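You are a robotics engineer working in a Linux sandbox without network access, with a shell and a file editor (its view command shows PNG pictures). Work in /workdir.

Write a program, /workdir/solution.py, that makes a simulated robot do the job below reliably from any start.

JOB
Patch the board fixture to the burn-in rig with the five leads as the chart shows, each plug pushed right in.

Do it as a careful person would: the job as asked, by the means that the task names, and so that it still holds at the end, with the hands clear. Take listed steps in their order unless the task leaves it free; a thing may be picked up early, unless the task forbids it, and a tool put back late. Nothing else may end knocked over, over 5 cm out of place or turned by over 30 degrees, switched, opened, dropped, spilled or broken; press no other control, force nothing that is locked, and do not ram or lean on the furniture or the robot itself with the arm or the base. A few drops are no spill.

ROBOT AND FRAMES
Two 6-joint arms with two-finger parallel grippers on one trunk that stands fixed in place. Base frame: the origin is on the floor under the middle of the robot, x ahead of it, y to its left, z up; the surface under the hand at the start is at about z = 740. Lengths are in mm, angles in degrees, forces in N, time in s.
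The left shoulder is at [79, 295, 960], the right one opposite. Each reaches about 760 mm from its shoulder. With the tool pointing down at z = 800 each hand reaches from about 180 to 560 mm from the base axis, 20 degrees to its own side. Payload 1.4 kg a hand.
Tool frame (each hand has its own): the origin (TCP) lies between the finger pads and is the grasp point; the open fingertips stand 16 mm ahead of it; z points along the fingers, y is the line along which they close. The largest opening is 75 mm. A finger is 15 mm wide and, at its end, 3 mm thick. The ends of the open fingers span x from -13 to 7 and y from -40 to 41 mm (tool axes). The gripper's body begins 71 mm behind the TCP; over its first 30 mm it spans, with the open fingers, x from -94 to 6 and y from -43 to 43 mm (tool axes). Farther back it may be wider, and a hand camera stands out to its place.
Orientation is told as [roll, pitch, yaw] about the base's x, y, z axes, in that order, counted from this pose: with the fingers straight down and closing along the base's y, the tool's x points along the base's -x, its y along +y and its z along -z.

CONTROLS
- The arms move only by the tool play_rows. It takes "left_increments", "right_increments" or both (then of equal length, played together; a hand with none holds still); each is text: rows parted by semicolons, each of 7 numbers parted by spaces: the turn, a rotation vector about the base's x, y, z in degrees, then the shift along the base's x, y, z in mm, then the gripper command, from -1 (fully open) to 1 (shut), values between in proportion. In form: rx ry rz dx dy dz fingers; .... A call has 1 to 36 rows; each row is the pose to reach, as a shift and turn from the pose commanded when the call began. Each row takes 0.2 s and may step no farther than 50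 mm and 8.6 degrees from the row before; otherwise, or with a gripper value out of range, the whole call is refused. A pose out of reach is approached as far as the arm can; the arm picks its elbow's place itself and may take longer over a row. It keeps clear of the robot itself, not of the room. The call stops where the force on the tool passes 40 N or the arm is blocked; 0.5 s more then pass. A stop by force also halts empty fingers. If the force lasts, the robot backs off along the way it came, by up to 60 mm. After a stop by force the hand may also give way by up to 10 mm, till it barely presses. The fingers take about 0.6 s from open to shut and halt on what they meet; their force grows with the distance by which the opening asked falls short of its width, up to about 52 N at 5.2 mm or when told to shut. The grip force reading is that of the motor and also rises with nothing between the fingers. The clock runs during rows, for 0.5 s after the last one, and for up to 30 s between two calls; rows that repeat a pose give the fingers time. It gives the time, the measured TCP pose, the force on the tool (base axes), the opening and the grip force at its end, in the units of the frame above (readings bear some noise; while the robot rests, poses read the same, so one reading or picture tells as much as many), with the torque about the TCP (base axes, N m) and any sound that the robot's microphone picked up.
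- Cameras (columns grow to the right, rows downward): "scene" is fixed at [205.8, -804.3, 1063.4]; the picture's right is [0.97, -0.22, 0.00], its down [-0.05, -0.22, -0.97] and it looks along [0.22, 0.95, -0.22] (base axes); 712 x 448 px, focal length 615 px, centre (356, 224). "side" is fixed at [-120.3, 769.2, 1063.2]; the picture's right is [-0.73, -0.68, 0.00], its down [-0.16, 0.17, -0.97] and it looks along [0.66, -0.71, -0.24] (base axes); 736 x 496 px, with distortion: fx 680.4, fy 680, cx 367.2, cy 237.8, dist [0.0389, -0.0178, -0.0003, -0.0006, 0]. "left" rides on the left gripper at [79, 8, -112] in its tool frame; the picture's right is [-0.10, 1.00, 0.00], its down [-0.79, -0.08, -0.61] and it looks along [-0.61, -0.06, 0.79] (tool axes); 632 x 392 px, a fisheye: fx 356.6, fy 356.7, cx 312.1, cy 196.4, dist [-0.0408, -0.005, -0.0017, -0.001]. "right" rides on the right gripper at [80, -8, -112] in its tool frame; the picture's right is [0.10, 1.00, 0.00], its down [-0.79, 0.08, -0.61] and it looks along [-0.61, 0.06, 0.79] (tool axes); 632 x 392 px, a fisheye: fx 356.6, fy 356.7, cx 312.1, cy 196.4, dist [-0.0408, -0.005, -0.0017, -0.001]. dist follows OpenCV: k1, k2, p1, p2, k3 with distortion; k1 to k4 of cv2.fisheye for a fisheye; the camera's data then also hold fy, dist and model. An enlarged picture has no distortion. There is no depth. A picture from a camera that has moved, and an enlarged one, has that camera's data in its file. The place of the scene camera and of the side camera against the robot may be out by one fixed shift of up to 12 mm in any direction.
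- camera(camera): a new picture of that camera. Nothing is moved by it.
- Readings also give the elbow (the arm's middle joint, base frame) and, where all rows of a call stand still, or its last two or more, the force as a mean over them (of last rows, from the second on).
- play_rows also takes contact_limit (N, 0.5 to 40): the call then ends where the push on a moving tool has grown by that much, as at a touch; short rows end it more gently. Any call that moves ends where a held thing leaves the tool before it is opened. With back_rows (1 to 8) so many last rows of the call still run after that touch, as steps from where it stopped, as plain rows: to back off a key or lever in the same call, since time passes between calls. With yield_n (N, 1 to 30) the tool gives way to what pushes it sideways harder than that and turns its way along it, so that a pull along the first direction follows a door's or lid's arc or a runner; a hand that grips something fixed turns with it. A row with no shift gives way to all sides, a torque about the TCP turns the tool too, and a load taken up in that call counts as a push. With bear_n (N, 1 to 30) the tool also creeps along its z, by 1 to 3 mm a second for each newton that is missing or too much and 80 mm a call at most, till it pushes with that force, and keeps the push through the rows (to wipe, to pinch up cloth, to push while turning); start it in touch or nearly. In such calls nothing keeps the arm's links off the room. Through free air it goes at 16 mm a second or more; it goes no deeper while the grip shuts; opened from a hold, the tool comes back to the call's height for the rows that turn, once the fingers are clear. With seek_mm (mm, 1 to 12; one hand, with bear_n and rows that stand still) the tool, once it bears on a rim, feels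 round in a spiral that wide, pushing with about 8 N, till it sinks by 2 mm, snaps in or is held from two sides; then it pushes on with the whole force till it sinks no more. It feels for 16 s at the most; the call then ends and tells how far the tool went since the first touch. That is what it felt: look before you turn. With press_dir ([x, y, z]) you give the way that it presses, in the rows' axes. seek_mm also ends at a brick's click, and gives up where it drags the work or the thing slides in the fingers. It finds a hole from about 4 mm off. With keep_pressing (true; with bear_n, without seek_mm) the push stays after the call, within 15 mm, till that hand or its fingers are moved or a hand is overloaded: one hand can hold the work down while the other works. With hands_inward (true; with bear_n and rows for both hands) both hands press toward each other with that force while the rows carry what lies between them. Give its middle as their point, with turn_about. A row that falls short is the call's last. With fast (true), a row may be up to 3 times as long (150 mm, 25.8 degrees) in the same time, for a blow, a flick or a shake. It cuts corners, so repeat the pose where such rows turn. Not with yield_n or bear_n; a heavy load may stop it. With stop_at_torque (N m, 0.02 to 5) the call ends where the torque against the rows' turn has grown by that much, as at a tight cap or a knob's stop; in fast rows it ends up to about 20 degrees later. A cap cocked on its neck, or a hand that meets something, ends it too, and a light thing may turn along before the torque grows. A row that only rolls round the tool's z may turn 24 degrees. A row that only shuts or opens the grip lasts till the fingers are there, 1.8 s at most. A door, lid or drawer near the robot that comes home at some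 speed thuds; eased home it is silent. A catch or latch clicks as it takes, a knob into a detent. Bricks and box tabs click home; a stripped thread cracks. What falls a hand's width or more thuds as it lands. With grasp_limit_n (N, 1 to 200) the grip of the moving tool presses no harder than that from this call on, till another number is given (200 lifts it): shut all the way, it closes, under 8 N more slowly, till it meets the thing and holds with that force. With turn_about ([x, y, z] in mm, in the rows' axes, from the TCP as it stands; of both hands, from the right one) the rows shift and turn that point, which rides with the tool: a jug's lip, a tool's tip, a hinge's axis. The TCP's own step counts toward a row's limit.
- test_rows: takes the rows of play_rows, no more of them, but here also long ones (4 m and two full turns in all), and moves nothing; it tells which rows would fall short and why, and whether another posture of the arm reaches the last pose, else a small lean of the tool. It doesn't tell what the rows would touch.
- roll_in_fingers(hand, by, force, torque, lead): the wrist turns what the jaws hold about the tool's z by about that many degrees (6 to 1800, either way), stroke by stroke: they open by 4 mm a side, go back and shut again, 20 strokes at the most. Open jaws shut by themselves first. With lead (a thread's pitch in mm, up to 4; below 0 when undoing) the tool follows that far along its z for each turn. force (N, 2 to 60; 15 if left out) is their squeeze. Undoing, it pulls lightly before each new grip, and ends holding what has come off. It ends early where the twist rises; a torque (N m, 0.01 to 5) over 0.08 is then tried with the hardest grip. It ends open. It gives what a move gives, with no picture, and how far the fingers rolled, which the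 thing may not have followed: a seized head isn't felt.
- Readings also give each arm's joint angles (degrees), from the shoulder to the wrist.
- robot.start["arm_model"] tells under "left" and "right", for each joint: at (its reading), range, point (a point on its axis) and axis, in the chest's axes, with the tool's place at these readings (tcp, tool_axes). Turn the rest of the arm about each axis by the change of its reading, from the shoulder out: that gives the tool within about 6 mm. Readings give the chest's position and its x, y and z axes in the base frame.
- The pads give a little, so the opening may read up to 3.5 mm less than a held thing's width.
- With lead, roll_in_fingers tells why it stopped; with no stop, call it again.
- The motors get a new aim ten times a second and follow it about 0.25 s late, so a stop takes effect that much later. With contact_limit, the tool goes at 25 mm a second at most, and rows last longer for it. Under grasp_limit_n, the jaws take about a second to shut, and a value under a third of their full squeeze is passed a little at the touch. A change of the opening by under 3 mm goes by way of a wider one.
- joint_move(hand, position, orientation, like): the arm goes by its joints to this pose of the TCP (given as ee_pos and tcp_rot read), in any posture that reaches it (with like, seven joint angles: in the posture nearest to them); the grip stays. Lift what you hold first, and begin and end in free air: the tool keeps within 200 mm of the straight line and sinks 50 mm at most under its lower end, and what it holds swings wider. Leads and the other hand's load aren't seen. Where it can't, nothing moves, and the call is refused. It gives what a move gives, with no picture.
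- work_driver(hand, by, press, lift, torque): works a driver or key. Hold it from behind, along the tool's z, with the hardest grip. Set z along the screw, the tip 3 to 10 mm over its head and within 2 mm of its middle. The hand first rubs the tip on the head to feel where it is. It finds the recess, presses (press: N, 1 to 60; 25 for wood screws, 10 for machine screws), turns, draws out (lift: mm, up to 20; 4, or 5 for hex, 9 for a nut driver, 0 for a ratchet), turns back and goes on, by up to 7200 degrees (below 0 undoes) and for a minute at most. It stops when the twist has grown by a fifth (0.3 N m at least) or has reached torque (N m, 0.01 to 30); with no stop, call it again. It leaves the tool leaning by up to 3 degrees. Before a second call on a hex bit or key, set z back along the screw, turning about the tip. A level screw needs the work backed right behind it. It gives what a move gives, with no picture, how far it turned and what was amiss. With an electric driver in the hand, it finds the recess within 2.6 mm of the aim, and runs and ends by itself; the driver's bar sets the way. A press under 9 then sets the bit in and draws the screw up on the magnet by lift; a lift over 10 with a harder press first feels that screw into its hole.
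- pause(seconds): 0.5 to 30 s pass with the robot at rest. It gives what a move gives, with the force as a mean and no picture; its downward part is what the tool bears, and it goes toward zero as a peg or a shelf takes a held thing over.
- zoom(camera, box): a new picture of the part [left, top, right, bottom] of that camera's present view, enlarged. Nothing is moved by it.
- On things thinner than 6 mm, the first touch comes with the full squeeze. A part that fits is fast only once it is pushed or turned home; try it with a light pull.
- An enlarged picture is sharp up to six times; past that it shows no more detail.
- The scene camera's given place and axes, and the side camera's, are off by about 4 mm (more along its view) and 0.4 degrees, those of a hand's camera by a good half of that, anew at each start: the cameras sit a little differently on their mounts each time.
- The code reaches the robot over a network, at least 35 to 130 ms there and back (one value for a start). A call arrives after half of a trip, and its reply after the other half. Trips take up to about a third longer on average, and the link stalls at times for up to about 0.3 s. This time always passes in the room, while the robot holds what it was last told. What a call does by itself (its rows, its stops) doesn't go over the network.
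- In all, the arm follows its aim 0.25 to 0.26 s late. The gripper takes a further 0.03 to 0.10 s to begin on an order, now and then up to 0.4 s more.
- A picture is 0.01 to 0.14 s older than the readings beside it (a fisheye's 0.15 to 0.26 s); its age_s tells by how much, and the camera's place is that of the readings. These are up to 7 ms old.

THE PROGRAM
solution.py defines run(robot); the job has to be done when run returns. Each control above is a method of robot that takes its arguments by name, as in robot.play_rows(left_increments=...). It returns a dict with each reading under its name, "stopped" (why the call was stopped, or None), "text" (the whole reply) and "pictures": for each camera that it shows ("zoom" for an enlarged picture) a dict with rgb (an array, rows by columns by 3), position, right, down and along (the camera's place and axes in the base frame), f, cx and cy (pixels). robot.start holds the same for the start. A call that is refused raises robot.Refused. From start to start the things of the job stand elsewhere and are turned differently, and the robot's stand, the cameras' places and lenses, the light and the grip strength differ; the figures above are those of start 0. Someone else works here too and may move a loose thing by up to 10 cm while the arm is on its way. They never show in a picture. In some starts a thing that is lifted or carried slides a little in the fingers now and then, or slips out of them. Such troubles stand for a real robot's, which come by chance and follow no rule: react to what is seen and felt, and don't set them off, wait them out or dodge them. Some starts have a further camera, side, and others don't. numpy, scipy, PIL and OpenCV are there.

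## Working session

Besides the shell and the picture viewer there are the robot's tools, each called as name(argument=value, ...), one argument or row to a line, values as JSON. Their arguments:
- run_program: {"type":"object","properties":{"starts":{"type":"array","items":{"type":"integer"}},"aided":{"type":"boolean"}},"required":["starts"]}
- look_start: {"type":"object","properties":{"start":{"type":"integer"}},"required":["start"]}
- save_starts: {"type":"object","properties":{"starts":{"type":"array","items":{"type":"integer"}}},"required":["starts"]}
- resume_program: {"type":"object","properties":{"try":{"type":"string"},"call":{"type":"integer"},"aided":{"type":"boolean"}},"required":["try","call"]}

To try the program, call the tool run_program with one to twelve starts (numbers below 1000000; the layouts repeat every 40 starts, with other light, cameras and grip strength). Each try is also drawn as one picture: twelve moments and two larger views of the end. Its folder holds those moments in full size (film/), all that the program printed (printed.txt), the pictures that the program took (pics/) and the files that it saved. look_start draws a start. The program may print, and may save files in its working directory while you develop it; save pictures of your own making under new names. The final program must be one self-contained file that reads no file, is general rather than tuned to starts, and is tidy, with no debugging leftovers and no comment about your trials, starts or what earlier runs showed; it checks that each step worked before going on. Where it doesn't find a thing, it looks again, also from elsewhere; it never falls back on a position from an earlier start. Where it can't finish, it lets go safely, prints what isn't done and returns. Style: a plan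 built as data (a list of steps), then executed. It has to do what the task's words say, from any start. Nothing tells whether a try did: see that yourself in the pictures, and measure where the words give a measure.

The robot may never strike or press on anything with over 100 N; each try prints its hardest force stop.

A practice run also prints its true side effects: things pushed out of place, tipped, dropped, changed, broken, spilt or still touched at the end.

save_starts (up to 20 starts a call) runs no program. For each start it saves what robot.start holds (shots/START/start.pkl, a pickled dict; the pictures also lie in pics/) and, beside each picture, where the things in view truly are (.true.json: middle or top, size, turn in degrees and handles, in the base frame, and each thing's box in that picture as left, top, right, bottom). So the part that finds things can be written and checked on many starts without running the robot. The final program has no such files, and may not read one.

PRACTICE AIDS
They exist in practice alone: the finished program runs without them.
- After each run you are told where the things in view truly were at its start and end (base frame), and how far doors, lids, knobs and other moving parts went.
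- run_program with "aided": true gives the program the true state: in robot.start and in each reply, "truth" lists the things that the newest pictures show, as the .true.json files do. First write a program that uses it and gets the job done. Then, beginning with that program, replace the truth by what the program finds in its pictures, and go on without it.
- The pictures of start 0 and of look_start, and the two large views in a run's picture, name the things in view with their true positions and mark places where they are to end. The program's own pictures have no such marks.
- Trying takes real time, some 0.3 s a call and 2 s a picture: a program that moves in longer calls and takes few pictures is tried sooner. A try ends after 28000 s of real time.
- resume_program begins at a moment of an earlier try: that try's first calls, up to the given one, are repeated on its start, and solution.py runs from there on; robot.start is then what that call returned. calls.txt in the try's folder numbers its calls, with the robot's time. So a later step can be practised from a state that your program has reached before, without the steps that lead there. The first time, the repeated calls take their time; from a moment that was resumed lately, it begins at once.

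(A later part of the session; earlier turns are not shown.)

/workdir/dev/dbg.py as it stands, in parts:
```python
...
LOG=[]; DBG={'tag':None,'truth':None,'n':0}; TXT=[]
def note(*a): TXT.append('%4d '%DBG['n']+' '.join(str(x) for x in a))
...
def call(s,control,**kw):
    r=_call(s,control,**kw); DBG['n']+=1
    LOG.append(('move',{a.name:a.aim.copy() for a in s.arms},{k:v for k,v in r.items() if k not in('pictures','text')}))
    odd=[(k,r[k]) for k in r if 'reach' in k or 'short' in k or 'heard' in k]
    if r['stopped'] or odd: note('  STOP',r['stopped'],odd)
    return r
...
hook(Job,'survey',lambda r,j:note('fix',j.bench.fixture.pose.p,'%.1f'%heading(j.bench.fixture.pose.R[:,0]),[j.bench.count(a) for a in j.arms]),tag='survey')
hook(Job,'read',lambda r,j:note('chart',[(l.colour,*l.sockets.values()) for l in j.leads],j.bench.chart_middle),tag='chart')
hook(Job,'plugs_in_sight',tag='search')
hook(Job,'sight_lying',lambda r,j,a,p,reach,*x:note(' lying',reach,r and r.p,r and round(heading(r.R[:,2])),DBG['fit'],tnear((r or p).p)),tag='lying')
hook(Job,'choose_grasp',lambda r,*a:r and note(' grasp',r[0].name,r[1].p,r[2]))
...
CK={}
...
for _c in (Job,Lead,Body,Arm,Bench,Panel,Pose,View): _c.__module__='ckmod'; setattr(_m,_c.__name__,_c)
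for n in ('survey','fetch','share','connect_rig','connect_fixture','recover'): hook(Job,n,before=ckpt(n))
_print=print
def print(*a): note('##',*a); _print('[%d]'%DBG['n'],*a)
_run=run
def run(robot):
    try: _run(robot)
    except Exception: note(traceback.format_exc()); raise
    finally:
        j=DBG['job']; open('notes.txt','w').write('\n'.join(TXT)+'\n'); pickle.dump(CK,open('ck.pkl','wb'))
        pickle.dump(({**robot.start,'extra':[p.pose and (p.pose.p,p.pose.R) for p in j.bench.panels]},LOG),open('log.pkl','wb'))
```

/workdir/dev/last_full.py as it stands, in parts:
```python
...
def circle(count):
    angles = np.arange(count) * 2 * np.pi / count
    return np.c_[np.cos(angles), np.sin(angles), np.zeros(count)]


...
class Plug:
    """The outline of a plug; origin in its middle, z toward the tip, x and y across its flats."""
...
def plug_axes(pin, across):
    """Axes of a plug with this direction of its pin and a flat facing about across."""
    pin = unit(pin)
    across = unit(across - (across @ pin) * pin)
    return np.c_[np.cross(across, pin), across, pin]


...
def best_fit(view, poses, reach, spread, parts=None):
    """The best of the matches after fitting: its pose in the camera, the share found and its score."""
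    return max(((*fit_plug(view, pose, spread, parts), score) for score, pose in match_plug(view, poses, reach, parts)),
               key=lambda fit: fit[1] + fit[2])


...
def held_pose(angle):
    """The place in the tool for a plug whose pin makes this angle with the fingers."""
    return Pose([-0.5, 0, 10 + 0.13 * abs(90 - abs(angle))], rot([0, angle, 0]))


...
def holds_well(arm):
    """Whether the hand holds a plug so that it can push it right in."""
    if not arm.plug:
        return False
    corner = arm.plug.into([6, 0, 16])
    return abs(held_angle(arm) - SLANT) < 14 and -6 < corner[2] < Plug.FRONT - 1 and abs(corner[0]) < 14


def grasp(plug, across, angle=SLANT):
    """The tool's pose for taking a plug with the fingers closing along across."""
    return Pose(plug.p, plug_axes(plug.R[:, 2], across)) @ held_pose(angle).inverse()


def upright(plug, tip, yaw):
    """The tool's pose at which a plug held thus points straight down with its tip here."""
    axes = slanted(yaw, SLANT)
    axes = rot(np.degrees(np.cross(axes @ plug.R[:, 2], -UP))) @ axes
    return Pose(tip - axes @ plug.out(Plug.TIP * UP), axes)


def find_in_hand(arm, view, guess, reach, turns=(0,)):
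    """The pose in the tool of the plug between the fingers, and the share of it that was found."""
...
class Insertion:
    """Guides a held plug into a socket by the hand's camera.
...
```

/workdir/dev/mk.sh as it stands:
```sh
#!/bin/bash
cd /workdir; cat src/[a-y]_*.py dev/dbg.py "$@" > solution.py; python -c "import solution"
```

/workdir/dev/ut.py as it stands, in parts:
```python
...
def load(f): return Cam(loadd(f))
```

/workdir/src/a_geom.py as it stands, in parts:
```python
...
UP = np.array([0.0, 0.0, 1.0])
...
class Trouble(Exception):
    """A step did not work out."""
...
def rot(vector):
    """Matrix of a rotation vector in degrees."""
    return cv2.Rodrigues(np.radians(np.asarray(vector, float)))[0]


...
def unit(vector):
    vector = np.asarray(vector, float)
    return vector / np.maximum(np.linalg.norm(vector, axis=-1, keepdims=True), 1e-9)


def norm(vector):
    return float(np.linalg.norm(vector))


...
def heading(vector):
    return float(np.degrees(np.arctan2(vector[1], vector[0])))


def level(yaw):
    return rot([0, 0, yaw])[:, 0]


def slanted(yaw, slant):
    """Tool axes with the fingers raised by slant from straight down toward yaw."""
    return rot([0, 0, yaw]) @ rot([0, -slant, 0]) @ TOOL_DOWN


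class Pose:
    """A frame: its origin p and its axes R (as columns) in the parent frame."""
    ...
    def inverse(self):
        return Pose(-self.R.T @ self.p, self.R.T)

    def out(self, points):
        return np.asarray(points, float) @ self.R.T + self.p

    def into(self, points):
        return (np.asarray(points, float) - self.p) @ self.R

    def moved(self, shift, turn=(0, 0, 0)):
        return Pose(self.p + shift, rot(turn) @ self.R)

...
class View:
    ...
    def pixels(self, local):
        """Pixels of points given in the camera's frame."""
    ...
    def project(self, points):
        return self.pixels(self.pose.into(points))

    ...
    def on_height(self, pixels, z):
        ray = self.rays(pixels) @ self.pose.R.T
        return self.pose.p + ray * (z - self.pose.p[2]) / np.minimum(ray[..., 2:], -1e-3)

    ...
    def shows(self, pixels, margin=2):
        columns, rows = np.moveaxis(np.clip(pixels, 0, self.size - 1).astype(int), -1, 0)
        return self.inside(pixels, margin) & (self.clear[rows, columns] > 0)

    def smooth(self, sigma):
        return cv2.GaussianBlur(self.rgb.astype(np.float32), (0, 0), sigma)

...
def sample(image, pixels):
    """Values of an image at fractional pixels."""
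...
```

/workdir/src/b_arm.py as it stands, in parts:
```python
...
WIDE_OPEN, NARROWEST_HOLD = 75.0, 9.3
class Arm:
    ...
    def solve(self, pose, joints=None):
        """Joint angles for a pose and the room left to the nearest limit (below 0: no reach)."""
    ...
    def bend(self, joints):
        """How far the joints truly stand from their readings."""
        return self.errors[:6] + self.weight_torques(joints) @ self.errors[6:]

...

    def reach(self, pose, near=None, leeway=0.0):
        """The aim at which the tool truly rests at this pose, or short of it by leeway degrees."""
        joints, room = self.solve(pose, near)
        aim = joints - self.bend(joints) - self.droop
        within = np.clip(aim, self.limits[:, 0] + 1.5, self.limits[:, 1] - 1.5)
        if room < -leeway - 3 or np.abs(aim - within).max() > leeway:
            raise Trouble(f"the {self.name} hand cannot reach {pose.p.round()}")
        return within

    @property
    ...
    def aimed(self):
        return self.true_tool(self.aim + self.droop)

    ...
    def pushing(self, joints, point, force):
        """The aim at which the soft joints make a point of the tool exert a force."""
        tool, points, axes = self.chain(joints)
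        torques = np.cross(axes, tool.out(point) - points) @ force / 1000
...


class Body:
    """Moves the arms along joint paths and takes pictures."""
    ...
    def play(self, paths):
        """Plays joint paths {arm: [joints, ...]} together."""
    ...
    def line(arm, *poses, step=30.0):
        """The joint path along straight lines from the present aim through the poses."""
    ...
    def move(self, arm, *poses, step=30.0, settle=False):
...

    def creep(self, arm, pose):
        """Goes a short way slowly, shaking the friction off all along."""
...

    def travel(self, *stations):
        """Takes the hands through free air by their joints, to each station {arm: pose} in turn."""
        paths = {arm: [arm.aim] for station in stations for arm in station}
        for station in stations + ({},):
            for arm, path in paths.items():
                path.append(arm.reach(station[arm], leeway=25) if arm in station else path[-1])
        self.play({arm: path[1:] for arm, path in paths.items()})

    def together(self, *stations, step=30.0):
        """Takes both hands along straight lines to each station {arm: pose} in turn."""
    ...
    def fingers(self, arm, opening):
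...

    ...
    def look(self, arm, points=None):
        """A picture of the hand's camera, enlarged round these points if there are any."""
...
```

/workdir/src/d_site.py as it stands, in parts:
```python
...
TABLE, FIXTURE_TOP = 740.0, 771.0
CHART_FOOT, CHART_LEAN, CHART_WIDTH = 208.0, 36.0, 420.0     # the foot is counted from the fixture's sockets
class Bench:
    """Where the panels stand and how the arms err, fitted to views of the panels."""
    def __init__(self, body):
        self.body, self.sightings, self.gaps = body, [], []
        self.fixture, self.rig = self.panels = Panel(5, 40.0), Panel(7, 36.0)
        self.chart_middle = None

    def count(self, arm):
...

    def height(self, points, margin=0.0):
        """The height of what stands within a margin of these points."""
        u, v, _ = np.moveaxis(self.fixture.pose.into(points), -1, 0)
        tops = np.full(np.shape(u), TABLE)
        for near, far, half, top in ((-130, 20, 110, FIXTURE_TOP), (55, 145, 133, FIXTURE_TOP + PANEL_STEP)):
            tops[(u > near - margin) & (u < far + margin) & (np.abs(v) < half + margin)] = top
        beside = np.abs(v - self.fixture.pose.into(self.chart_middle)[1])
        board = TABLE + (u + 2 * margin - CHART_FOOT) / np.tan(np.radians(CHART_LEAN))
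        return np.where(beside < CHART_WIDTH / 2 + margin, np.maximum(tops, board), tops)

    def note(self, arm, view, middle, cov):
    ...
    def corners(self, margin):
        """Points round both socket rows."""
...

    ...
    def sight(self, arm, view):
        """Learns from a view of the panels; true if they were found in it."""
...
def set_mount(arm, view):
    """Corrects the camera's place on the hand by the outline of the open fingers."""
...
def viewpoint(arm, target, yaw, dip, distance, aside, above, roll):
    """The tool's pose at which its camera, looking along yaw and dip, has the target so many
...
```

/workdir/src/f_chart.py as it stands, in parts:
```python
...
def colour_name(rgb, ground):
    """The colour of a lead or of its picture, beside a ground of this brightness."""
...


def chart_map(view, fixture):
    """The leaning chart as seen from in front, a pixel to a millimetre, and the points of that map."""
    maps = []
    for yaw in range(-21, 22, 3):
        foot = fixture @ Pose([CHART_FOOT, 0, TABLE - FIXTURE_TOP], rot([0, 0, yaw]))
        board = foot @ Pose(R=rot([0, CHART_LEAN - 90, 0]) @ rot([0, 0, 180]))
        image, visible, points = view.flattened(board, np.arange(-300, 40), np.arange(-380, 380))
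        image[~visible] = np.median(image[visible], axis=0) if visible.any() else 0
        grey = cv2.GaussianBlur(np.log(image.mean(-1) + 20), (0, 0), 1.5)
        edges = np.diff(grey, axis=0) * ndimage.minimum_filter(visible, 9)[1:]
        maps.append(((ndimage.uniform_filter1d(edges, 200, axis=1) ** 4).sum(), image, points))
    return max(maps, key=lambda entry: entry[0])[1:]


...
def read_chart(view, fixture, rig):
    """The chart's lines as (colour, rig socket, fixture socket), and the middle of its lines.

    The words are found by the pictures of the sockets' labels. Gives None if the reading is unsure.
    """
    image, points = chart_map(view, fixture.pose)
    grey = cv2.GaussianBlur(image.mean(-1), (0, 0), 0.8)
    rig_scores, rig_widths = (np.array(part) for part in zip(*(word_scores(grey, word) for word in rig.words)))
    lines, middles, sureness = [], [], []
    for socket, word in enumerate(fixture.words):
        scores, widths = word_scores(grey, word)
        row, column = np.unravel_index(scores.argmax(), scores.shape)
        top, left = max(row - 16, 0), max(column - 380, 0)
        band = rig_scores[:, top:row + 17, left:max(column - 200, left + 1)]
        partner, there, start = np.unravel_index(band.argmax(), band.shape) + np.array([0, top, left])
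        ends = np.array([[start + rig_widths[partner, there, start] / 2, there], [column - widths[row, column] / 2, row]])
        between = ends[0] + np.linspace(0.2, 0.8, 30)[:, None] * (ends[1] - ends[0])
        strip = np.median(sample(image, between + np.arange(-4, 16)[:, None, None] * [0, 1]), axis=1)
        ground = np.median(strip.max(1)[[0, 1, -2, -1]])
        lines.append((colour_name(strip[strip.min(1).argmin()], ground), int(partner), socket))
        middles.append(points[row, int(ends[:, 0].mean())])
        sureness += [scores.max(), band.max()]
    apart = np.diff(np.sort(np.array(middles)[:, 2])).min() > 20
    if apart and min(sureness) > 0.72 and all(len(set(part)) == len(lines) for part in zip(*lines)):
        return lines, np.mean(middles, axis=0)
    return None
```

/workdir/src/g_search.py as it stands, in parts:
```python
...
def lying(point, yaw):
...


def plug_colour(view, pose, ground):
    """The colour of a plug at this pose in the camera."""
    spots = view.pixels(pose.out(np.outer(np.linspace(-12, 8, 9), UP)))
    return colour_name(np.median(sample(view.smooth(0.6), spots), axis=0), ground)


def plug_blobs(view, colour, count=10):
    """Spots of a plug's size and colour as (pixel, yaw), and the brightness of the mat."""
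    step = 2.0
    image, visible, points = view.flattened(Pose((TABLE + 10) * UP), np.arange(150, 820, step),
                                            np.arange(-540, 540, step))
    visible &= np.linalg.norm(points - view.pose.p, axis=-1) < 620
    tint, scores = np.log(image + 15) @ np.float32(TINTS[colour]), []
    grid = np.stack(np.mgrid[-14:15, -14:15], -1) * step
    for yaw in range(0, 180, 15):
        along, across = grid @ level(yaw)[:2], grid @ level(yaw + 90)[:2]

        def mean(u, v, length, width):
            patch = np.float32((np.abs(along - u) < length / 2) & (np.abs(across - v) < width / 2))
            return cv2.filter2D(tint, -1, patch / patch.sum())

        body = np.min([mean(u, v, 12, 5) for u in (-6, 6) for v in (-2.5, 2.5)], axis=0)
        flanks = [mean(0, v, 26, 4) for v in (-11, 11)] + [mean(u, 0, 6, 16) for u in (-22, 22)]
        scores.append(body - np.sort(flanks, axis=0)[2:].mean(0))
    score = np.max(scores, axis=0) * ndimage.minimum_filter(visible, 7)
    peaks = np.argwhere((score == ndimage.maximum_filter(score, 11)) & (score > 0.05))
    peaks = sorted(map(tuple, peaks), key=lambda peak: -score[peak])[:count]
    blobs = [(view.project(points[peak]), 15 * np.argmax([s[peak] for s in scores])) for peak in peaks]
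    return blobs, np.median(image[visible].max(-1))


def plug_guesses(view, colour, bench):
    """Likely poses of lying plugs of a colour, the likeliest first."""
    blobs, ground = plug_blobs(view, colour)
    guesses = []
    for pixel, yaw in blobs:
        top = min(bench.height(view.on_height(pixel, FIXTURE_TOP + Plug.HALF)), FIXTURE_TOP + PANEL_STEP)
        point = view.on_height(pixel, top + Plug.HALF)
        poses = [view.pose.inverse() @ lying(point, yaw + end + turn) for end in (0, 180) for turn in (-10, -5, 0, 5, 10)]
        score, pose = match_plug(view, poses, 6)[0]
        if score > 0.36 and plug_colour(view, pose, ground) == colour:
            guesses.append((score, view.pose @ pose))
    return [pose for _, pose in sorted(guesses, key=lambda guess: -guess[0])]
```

View /workdir/pics/m.png

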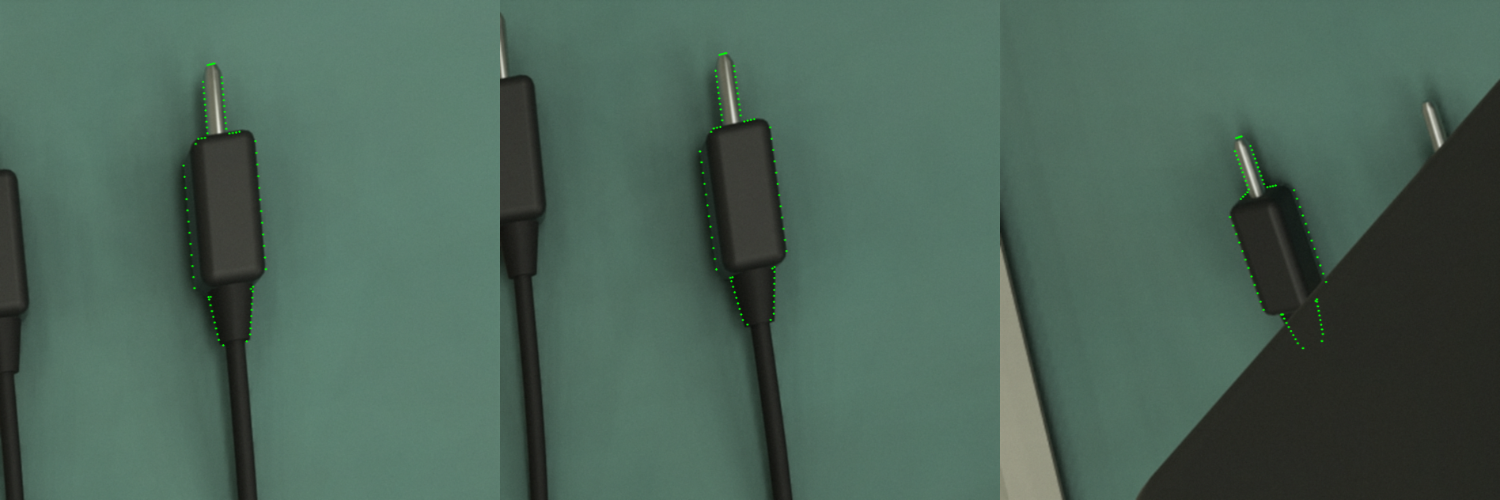

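```bash
cd /workdir; cp -r src dev/src_027; python - <<'E'
import re
def sub(f,a,b,n=1):
    s=open('src/'+f).read(); assert s.count(a)>=1,(f,a); open('src/'+f,'w').write(s.replace(a,b) if n==0 else s.replace(a,b,n))
sub('b_arm.py','''    def reach(self, pose, near=None, leeway=0.0):
        """The aim at which the tool truly rests at this pose, or short of it by leeway degrees."""
        joints, room = self.solve(pose, near)
        aim = joints - self.bend(joints) - self.droop
        within = np.clip(aim, self.limits[:, 0] + 1.5, self.limits[:, 1] - 1.5)
        if room < -leeway - 3 or np.abs(aim - within).max() > leeway:
            raise Trouble(f"the {self.name} hand cannot reach {pose.p.round()}")
        return within
''','''    def reach(self, pose, near):
        """The aim at which the tool truly rests at this pose."""
        joints, room = self.solve(pose, near)
        aim = joints - self.bend(joints) - self.droop
        if room < -5 or (aim < self.limits[:, 0]).any() or (aim > self.limits[:, 1]).any():
            raise Trouble(f"the {self.name} hand cannot reach {pose.p.round()}")
        return aim

    def roughly(self, pose):
        """An aim for a pose in free air, drawn in and turned as far as the joints need to be at ease."""
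        inward = unit((self.points[0] - pose.p) * [1, 1, 0])
        for distance in range(0, 240, 12):
            joints = self.solve(pose.moved(distance * inward))[0]
            aim = joints - self.bend(joints) - self.droop
            if aim[2] > self.limits[2, 0] + 12:
                return np.clip(aim, self.limits[:, 0] + 6, self.limits[:, 1] - 6)
        raise Trouble(f"the {self.name} hand cannot reach {pose.p.round()}")
''')
sub('b_arm.py','''        for station in stations + ({},):
            for arm, path in paths.items():
                path.append(arm.reach(station[arm], leeway=25) if arm in station else path[-1])''','''        for station in stations + ({}, {}):
            for arm, path in paths.items():
                path.append(arm.roughly(station[arm]) if arm in station else path[-1])''')
sub('d_site.py','        self.chart_middle = None\n','        self.chart = None   # the middle of its foot, x away from the robot\n')
sub('d_site.py','''        beside = np.abs(v - self.fixture.pose.into(self.chart_middle)[1])
        board = TABLE + (u + 2 * margin - CHART_FOOT) / np.tan(np.radians(CHART_LEAN))
        return np.where(beside < CHART_WIDTH / 2 + margin, np.maximum(tops, board), tops)
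''','''        return tops

    def in_chart(self, points, margin=0.0):
        """Whether points lie behind the chart's face or within a margin of it."""
        u, v, z = np.moveaxis(self.chart.into(points), -1, 0)
        return (np.abs(v) < CHART_WIDTH / 2 + margin) & (u + margin > z * np.tan(np.radians(CHART_LEAN)))
''')
sub('d_site.py','"""The height of what stands within a margin of these points."""','"""The height of the mat, or of the box that stands within a margin of these points."""')
sub('f_chart.py','"""The leaning chart as seen from in front, a pixel to a millimetre, and the points of that map."""','"""The leaning chart seen from in front, a pixel to a millimetre; the map\'s points and the chart\'s axes."""')
sub('f_chart.py','.sum(), image, points))','.sum(), image, points, foot))')
sub('f_chart.py','image, points = chart_map','image, points, foot = chart_map')
sub('f_chart.py','and the middle of its lines.','and the middle of its foot.')
sub('f_chart.py','return lines, np.mean(middles, axis=0)','return lines, foot @ Pose([0, foot.into(middles)[:, 1].mean(), 0])')
sub('g_search.py','def plug_blobs(view, colour, count=10):','def plug_blobs(view, colour, bench, count=12):')
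sub('g_search.py','''axis=-1) < 620
''','''axis=-1) < 620
    for share in (0, 0.15, 0.3):
        visible &= ~bench.in_chart(points + share * (view.pose.p - points))
''')
sub('g_search.py','plug_blobs(view, colour)','plug_blobs(view, colour, bench)')
sub('g_search.py','''        top = min(bench.height(view.on_height(pixel, FIXTURE_TOP + Plug.HALF)), FIXTURE_TOP + PANEL_STEP)
        point = view.on_height(pixel, top + Plug.HALF)
''','''        point = view.on_height(pixel, bench.height(view.on_height(pixel, FIXTURE_TOP + Plug.HALF)) + Plug.HALF)
''')
sub('g_search.py','''def plug_colour(view, pose, ground):
    """The colour of a plug at this pose in the camera."""
    spots = view.pixels(pose.out(np.outer(np.linspace(-12, 8, 9), UP)))
    return colour_name(np.median(sample(view.smooth(0.6), spots), axis=0), ground)
''','''def plug_colour(view, pose):
    """The colour of a lying plug at this pose in the camera."""
    image, ring = view.smooth(0.6), circle(24)[:, [0, 2, 1]] * [22, 0, 36]
    body, ground = (sample(image, view.pixels(pose.out(p))) for p in (np.outer(np.linspace(-12, 8, 9), UP), ring))
    return colour_name(np.median(body, axis=0), np.median(ground.max(1)))
''')
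sub('g_search.py','''(pixel, yaw), and the brightness of the mat."""''','''(pixel, yaw)."""''')
sub('g_search.py','''    blobs = [(view.project(points[peak]), 15 * np.argmax([s[peak] for s in scores])) for peak in peaks]
    return blobs, np.median(image[visible].max(-1))
''','''    return [(view.project(points[peak]), 15 * np.argmax([s[peak] for s in scores])) for peak in peaks]
''')
sub('g_search.py','''    blobs, ground = plug_blobs(view, colour, bench)
    guesses = []
    for pixel, yaw in blobs:''','''    guesses = []
    for pixel, yaw in plug_blobs(view, colour, bench):''')
sub('g_search.py','plug_colour(view, pose, ground) == colour','plug_colour(view, pose) == colour')
E
cat > src/i_job.py <<'E'
# ---------------------------------------------------------------- the steps of the job

# Views, for the left hand: yaw, dip, distance, the target's pixels aside and above, and roll.
PANEL_VIEWS = ((0, 58, 390, 140, 55, -70), (10, 56, 310, -120, 45, 55), (30, 48, 400, 0, 100, 0),
               (0, 58, 310, 120, 45, -65), (5, 50, 330, 0, 95, 0), (-25, 50, 320, 0, 95, -20),
               (45, 48, 320, -110, 95, 0), (15, 38, 320, 110, 95, 0))
CHART_VIEWS = ((-15, 30, 500, 140, 75, -30), (-30, 20, 500, -170, 15, 30))
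# Places of the left hand from which it searches the table: x, y, z, yaw and slant.
SEARCH_PLACES = ((380, 150, 1000, 90, -20), (400, 250, 1000, 90, -20), (260, 200, 1000, 0, 0),
                 (380, 400, 1000, -90, -20), (400, 100, 990, -90, -10), (520, 400, 970, -90, -20))
GRASP_ANGLES = (SLANT, 75, 90, 105, -90, -70, -110, 115)      # the handiest first
# Points of the gripper's body, of the wrist and of the camera, in the tool.
HAND_POINTS = np.array([[x, y, -71] for x in (6, -44, -94) for y in (-43, 0, 43)]
                       + [[x, y, -190] for x in (0, -88) for y in (-40, 40)]
                       + [[x, y, z] for x in (65, 92) for y in (-20, 20) for z in (-100, -125)]
                       + [[x, y, -20] for x in (6, -32) for y in (-24, 24)])


class Lead:
    """A line of the chart and how far the work on it has got."""

    def __init__(self, colour, rig_socket, fixture_socket):
        self.colour, self.sockets = colour, {"rig": rig_socket, "fixture": fixture_socket}
        self.seated = set()

    def open_ends(self):
        return [end for end in self.sockets if end not in self.seated]


class Job:
    """The steps. Each one does what is still missing of it, so any can be repeated after a trouble."""

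    def __init__(self, robot):
        self.body = Body(robot)
        self.bench, self.arms = Bench(self.body), self.body.arms
        self.panels = {"rig": self.bench.rig, "fixture": self.bench.fixture}
        self.leads, self.hands = [], {}

    def holders(self):
        return [arm for arm in self.arms if arm.plug]

    @staticmethod
    def parked(*arms):
        return {arm: Pose([230, arm.side * 370, 1030], slanted(0, 30)) for arm in arms}

    def park(self, *arms):
        self.body.travel(self.parked(*arms))

    def visit(self, arm, pose):
        """Takes the hand to a pose for a look, if it is within reach."""
        within = arm.room(pose) > 3
        if within:
            self.body.travel({arm: pose})
        return within

    # ---- getting to know the bench

    def survey(self):
        """Find the sockets"""
        body, bench = self.body, self.bench
        if self.hands:
            return
        for arm in self.arms:
            arm.opening = WIDE_OPEN
        self.park(*self.arms)
        for arm in self.arms:
            set_mount(arm, body.look(arm))
            arm.opening = 0
        for arm in self.arms * 2:
            if bench.count(arm) < 5:
                for yaw, *view in PANEL_VIEWS:
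                    area = bench.corners(10 if bench.count(arm) > 1 else 30) if bench.fixture.pose else None
                    middle = np.array([490, 15, FIXTURE_TOP]) if area is None else area.mean(0)
                    if self.visit(arm, viewpoint(arm, middle, heading(middle - arm.points[0]) + arm.side * yaw, *view)):
                        bench.sight(arm, body.look(arm, area))
                self.park(arm)
        if min(map(bench.count, self.arms)) < 2:
            raise Trouble("the fixture and the rig were not found")
        self.hands = dict(zip(self.panels, sorted(self.arms, key=lambda a: -a.side * bench.fixture.pose.p[1])))

    def read(self):
        """Read the chart"""
        fixture = self.bench.fixture.pose
        if self.leads:
            return
        for shift, arm in itertools.product((0, 80, -80), self.arms):
            middle = fixture.out([CHART_FOOT + 80, shift, 85])
            for yaw, *view in CHART_VIEWS:
                if self.visit(arm, viewpoint(arm, middle, heading(fixture.R[:, 0]) + arm.side * yaw, *view)):
                    reading = read_chart(self.body.look(arm), *self.bench.panels)
                    if reading:
                        lines, self.bench.chart = reading
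                        # The hand at the rig works toward itself, so that no plug stands under it.
                        lines.sort(key=lambda line: self.hands["rig"].side * line[1])
                        self.leads = [Lead(*line) for line in lines]
                        return self.park(arm)
            self.park(arm)
        raise Trouble("the chart could not be read")

    # ---- picking a lead up

    def sight_lying(self, arm, plug, colour, reach, ends=(0,)):
        """A close look at a lying plug: its pose, or None if none of that colour is there."""
        view = self.body.look(arm, plug.out(np.outer([-30 - reach, 30 + reach], UP)))
        poses = [view.pose.inverse() @ plug.moved(0, (end + turn) * UP) for end in ends for turn in range(-9, 10, 3)]
        poses = [Pose(pose.p + depth * unit(pose.p), pose.R) for pose in poses for depth in (0, -reach, reach)]
        pose, share, score = best_fit(view, poses, reach, (5, 5, 5, 1, 3, 1))
        if share > 0.45 and score > 0.5 and plug_colour(view, pose) == colour:
            return lying(view.pose.out(pose.p), heading(view.pose.R @ pose.R[:, 2]))
        return None

    def plugs_in_sight(self, arm, colour):
        guesses = plug_guesses(self.body.look(arm), colour, self.bench)[:4]
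        plugs = (self.sight_lying(arm, guess, colour, 14, (0, 180)) for guess in guesses)
        return list(itertools.islice(filter(None, plugs), 2))

    def search(self, colour):
        """Looks from one place after another till a plug of this colour is seen that can be taken."""
        for (x, y, z, yaw, slant), arm in itertools.product(SEARCH_PLACES, self.arms):
            arm.opening = 0
            self.body.travel({arm: Pose([x, arm.side * y, z], slanted(arm.side * yaw, slant)),
                              **self.parked(self.body.other(arm))})
            choice = self.choose_grasp(self.plugs_in_sight(arm, colour), self.arms)
            if choice:
                if choice[0] is not arm:
                    self.park(arm)
                return choice
        raise Trouble(f"no {colour} plug was found within reach")

    def choose_grasp(self, plugs, arms):
        """The handiest way to take one of the plugs, as (arm, plug, angle); None if there is none."""
        options, bench = [], self.bench
        for arm, plug, (rank, angle) in itertools.product(arms, plugs, enumerate(GRASP_ANGLES)):
            tool = self.over(plug, angle, 0)
            room = min(arm.room(pose) for pose in (tool, self.over(plug, angle, 45)))
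            points = tool.out(HAND_POINTS) + max(bench.height(plug.p) + Plug.HALF - plug.p[2], 0) * UP
            if room > 5 and (points[:, 2] - bench.height(points, 12)).min() > 8 and not bench.in_chart(points, 24).any():
                options.append((rank - min(room, 25) / 30 - arm.side * plug.p[1] / 2000, len(options), arm, plug, angle))
        return min(options)[2:] if options else None

    @staticmethod
    def over(plug, angle, height):
        """The tool's pose this high over the grasp of a lying plug, such that the fingers don't hide the plug."""
        tool = grasp(plug, np.sign(angle) * np.cross(plug.R[:, 2], UP), angle)
        back = min(0.9 * height, 65) if 0 < angle < 80 and height > 30 else 0
        return tool.moved(height * UP - back * unit(tool.R[:, 0] * [1, 1, 0]))

    def pick(self, colour):
        body, (arm, plug, angle) = self.body, self.search(colour)
        arm.opening = 0
        for _ in range(3):
            tool = self.over(plug, angle, 120)
            body.travel({arm: tool.moved(max(940 - tool.p[2], 0) * UP)}, {arm: tool})
            choice, before = self.choose_grasp(self.plugs_in_sight(arm, colour), [arm]), (plug, angle)
            if not choice:
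                raise Trouble(f"the {colour} plug is no longer there")
            _, plug, angle = choice
            if angle == before[1] and plug.distance(before[0]) < 100:
                break
        arm.opening = 30
        for height, reach, step in ((45, 16, 20), (20, 7, 8)):
            body.move(arm, self.over(plug, angle, height), step=step, settle=True)
            plug = self.sight_lying(arm, plug, colour, reach)
            if not plug:
                raise Trouble(f"the {colour} plug is no longer there")
        tool = self.over(plug, angle, 0)
        body.creep(arm, tool)
        self.close_on(arm, arm.pose.inverse() @ plug)
        body.move(arm, tool.moved(35 * UP), step=12)
        body.travel({arm: tool.moved(130 * UP)})

    def close_on(self, arm, plug):
        """Grips the plug that lies at about this pose in the tool, and sees how it is held."""
        self.body.fingers(arm, 0)
        if not NARROWEST_HOLD < arm.width < 17:
            self.body.fingers(arm, 30)
            raise Trouble("the fingers missed the plug")
        view = self.body.look(arm, (arm.pose @ plug).out(np.outer([-38, 38], UP)))
        found, share = find_in_hand(arm, view, plug, 6)
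        arm.plug = found if share > 0.4 else plug

    def take_standing(self, arm, plug, yaw, looks):
        """Closes in on an upright plug from the side, with a look before each move, and grips it."""
        for back, above, reach in looks:
            tool = grasp(plug, level(yaw + 90))
            self.body.move(arm, tool.moved(above * UP - back * level(yaw)), step=15, settle=True)
            plug = self.sight_standing(arm, plug, reach)
        self.close_on(arm, arm.pose.inverse() @ plug)

    def sight_standing(self, arm, plug, reach):
        view = self.body.look(arm, plug.out(np.outer([-32 - reach, 32 + reach], UP)))
        guess, wide = view.pose.inverse() @ plug, reach > 20
        poses = [Pose(guess.p * depth, rot(unit(guess.p) * tilt) @ guess.R @ rot([0, 0, roll]))
                 for depth in 1 + np.linspace(-0.7, 0.7, 9 if wide else 3) * reach / norm(guess.p)
                 for tilt in (range(-12, 13, 4) if wide else (-3, 0, 3)) for roll in (0, 22, 45, 67)]
        pose, share, score = best_fit(view, poses, reach, (5, 5, 5, 1, 1, 10))
        if share < 0.4 or score < 0.45:
            raise Trouble("the plug is not where it should be")
        pose, ahead = view.pose @ pose, unit((plug.p - view.pose.p) * [1, 1, 0])
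        return Pose(pose.p, plug_axes(pose.R[:, 2] - (pose.R[:, 2] @ ahead) * ahead, pose.R[:, 1]))

    def fetch(self, lead):
        """Pick up the {} lead"""
        if not lead.seated:
            if not self.holders():
                self.pick(lead.colour)
        elif not all(holds_well(self.hands[end]) for end in lead.open_ends()):
            self.unplug(lead, *lead.seated)

    def unplug(self, lead, end):
        """Draws the one seated plug out again, so that the other one can be taken anew."""
        for other in self.holders():
            self.body.move(other, self.waiting(lead, 60))
        arm = self.regrip(lead, end)
        joints = arm.reach(arm.pose.moved(8 * UP), arm.joints)
        self.body.play({arm: [arm.pushing(joints, arm.plug.p, force * UP) for force in range(16)]})
        lead.seated.clear()
        self.body.move(arm, arm.pose.moved(70 * UP), step=15)

    def regrip(self, lead, end):
        """Takes hold of a plug that stands in its socket."""
        arm, yaw = self.hands[end], self.approach_yaw(lead, end)
        plug = Pose(self.panels[end].socket(lead.sockets[end]) + Plug.FRONT * UP, plug_axes(-UP, level(yaw + 90)))
        arm.opening = 26
        self.body.travel({arm: grasp(plug, level(yaw + 90)).moved(150 * UP - 70 * level(yaw))})
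        self.take_standing(arm, plug, yaw, ((50, 35, 10), (25, 12, 6), (0, 0, 4)))
        return arm

    # ---- getting both plugs into the hands

    @staticmethod
    def hanging_pose(arm):
        """The tool's pose for letting the lead hang in front of the other hand."""
        axes = slanted(-115 * arm.side, -20)
        axes = rot(-65 * arm.side * axes @ held_pose(SLANT).R[:, 2]) @ axes
        bow = axes @ (held_pose(SLANT).R[:, 2] - arm.plug.R[:, 2]) * 55
        return Pose([350 - bow[0] / 2, arm.side * 110, 1200 - bow[2] / 2], axes)

    @staticmethod
    def hanging_end(tool, plug):
        """Where the free plug comes to hang."""
        return (tool @ plug).out(-60 * UP) + [15, 0, -320]

    def carrying(self, middle=0.0):
        return {arm: upright(held_pose(SLANT), np.array([370, middle + arm.side * 85, 1000]), -30 * arm.side)
                for arm in self.arms}

    def share(self, lead):
        """Take the plugs of the {} lead in both hands"""
        body = self.body
        for _ in range(4):
            if lead.seated or all(map(holds_well, self.arms)):
                return
            top = max(self.holders(), key=holds_well)
            low, hang = body.other(top), self.hanging_pose(top)
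            yaw, end = 55 * top.side, self.hanging_end(hang, top.plug)
            ready = Pose(end - 125 * level(yaw) + 60 * UP, slanted(yaw, SLANT))
            if low.plug:
                body.together(self.carrying(), {top: hang, low: ready.moved(90 * level(yaw) + 25 * UP)})
                body.fingers(low, 50)
                body.move(low, ready)
            elif top.pose.distance(hang) > 50:
                aside = np.array([30, top.side * np.clip(top.side * top.pose.p[1] - 60, 0, 150), 0])
                body.travel({top: Pose(hang.p + 1.3 * aside - 170 * UP, slanted(0, 10))},
                            {top: hang.moved(aside), low: Pose([250, low.side * 60, 960], ready.R)}, {top: hang})
            low.opening = 30
            body.move(low, ready)
            body.call("pause", seconds=2)
            plug = Pose(self.hanging_end(top.pose, top.plug), plug_axes(-UP, level(yaw + 90)))
            self.take_standing(low, self.sight_standing(low, plug, 55), yaw, ((55, 25, 16), (25, 8, 6), (0, 0, 4)))
        raise Trouble("the plugs could not be taken properly")

    # ---- plugging in

    def approach_yaw(self, lead, end):
        """The heading of the hand at a socket: from its own side, as its reach allows."""
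        arm, socket = self.hands[end], self.panels[end].socket(lead.sockets[end])
        yaws = [heading(self.bench.fixture.pose.R[:, 0]) - arm.side * turn
                for turn in ((45, 38, 30) if end == "rig" else (20, 28, 36, 45))]
        return max(yaws, key=lambda yaw: min(15, *(arm.room(upright(held_pose(SLANT), socket + z * UP, yaw))
                                                   for z in (-18, 60))))

    def waiting(self, lead, height):
        """Where the fixture's hand keeps its plug while the other hand is at the rig."""
        arm, fixture = self.hands["fixture"], self.bench.fixture.pose
        across = fixture.into(self.bench.rig.socket(lead.sockets["rig"]))[1] + arm.side * 60
        return upright(held_pose(SLANT), fixture.out([-45, across, height]), self.approach_yaw(lead, "fixture"))

    def connect_rig(self, lead):
        """Plug the {} lead into the rig"""
        if "rig" not in lead.seated:
            arm, socket = self.hands["rig"], self.bench.rig.socket(lead.sockets["rig"])
            self.body.together(self.carrying((socket[1] + self.waiting(lead, 0).p[1]) / 6), *(
                {arm: upright(arm.plug, socket + height * UP, self.approach_yaw(lead, "rig")),
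                 self.hands["fixture"]: self.waiting(lead, height)} for height in (165, 48)))
            self.seat(lead, "rig")

    def connect_fixture(self, lead):
        """Plug the {} lead into the fixture"""
        if "fixture" not in lead.seated:
            arm, panel = self.hands["fixture"], self.bench.fixture
            before = panel.socket(lead.sockets["fixture"]) + panel.pose.R @ [-45, 0, 50]
            self.body.move(arm, upright(arm.plug, before, self.approach_yaw(lead, "fixture")))
            self.seat(lead, "fixture")

    def seat(self, lead, end):
        arm = self.hands[end]
        Insertion(self.body, arm, self.panels[end], lead.sockets[end], self.approach_yaw(lead, end)).run()
        lead.seated.add(end)
        self.release(arm)

    # ---- letting go

    def release(self, arm):
        self.body.play({arm: [arm.reach(arm.pose, arm.joints)] * 3})
        self.body.fingers(arm, 26)
        self.withdraw(arm)

    def withdraw(self, arm):
        """Backs an empty hand out along its fingers, lifts it and parks it."""
        tool = arm.aimed
        if tool.p[2] < 915:
            self.body.move(arm, tool.moved(-45 * tool.R[:, 2]), step=12)
            self.body.travel({arm: tool.moved(-105 * tool.R[:, 2] + 60 * UP)})
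        self.park(arm)

    def recover(self):
        """Brings about a state from which the steps can go on."""
        for arm in self.arms:
            if not arm.plug:
                self.withdraw(arm)
            elif arm.pose.p[2] < 860:
                self.body.travel({arm: arm.aimed.moved(45 * UP)})

    def put_down(self, lead):
        """Put down what is still held of the {} lead"""
        holders = self.holders()
        if len(holders) == 2:
            self.body.together(self.carrying())
            self.release(holders.pop())
        for arm in holders:
            spot = np.array([330, arm.side * 300, 0])
            if lead.seated:
                spot = self.bench.fixture.pose.out([-40, 0, 0]) * [1, 1, 0]
            low = Pose(spot + (self.bench.height(spot) + 32) * UP, slanted(0, 10))
            self.body.travel({arm: low.moved((90 if lead.seated else 350) * UP)})
            self.body.move(arm, low, step=15)
            self.release(arm)


E
cat > src/j_run.py <<'E'
# ---------------------------------------------------------------- the plan

def execute(job, plan):
    """Runs a plan: a list of (steps, their arguments, attempts). After a trouble the steps begin again."""
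    for steps, arguments, attempts in plan:
        for _ in range(attempts):
            try:
                for step in steps:
                    step(*arguments)
                break
            except Trouble as trouble:
                print(step.__doc__.format(*(lead.colour for lead in arguments)) + ":", trouble)
                with contextlib.suppress(Trouble):
                    job.recover()


def run(robot):
    job = Job(robot)
    execute(job, [((job.survey, job.read), (), 3)])
    patch = (job.fetch, job.share, job.connect_rig, job.connect_fixture)
    plan = [stage for lead in job.leads for stage in ((patch, (lead,), 6), ((job.put_down,), (lead,), 2))]
    execute(job, plan)
    missing = [f"the {lead.colour} lead's plug at the {end}" for lead in job.leads for end in lead.open_ends()]
    if missing or not job.leads:
        print("Not done:", ", ".join(missing) or "no lead is patched")
    else:
        print("All leads are patched as the chart shows.")
E
sed -i '1s/.*/import contextlib\nimport itertools/' src/a_geom.py
python - <<'E'
s=open('/workdir/dev/dbg.py').read()
s=s.replace("j.bench.chart_middle),tag='chart')","j.bench.chart.p,'%.0f'%heading(j.bench.chart.R[:,0])),tag='chart')")
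s=s.replace("lambda r,j,a,p,reach,*x:note(' lying'","lambda r,j,a,p,c,reach,*x:note(' lying'")
s=s.replace("'connect_fixture','recover')","'connect_fixture','recover','unplug')")
s=s[:s.index('_run=run')]+'''_run=run
RESUME=None
def verdict(robot,j):
    T={}
    for c in ('scene','left','right'):
        for t in robot.camera(camera=c).get('truth') or []:
            if 'plug' in t['name']: T[t['name'],tuple(t['centre'])]=t
    if not T: return
    S=[(e,i,p.socket(i)) for e,p in j.panels.items() for i in range(p.count)]
    C=np.array([k[1] for k in T]); near=lambda c:min(S,key=lambda s:norm((s[2]-c)[:2]))
    off=np.median([near(c)[2]-c for c in C],axis=0); out=[]
    want={'red':(6,4),'black':(4,2),'yellow':(2,3),'blue':(3,0),'white':(0,1)}
    for (n,c),t in sorted(T.items()):
        e,i,p=near(c+off); ok=want[n[:-5]][e=='fixture']==i and norm((p-c-off)[:2])<5 and c[2]<(809.5 if e=='rig' else 784.5) and t['tilt']<6
        if not ok: out.append('%s %s%d %s t%d'%(n[:3],e[0],i,np.array(c),t['tilt']))
    print('VERDICT',len(T),'seen;',out or 'OK')
def run(robot):
    global Job
    if RESUME:
        j=pickle.loads(RESUME[1]); j.body.robot=robot; DBG['n']=RESUME[0]; DBG['job']=j; J=Job; Job=lambda r:j
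        for a in j.arms: a.read(robot.start)
    try: _run(robot); verdict(robot,DBG['job'])
    except Exception: note(traceback.format_exc()); _print(traceback.format_exc()[-600:])
    finally:
        j=DBG['job']; open('notes.txt','w').write('\\n'.join(TXT)+'\\n'); pickle.dump(CK,open('ck.pkl','wb'))
        pickle.dump(({**robot.start,'extra':[p.pose and (p.pose.p,p.pose.R) for p in j.bench.panels]},LOG),open('log.pkl','wb'))
'''
open('/workdir/dev/dbg.py','w').write(s)
open('/workdir/dev/res.sh','w').write('''#!/bin/bash
# res.sh RUN CALL [extra files]
cd /workdir; r=$1; n=$2; shift 2
python -c "
import pickle;ck=pickle.load(open('runs/$r/ck.pkl','rb'));assert $n in ck,sorted(ck);print('RESUME=',($n,ck[$n]))" > dev/_res.py && dev/mk.sh dev/_res.py "$@"
''')
E
chmod +x dev/res.sh; dev/mk.sh
```

```text
(no output)
```

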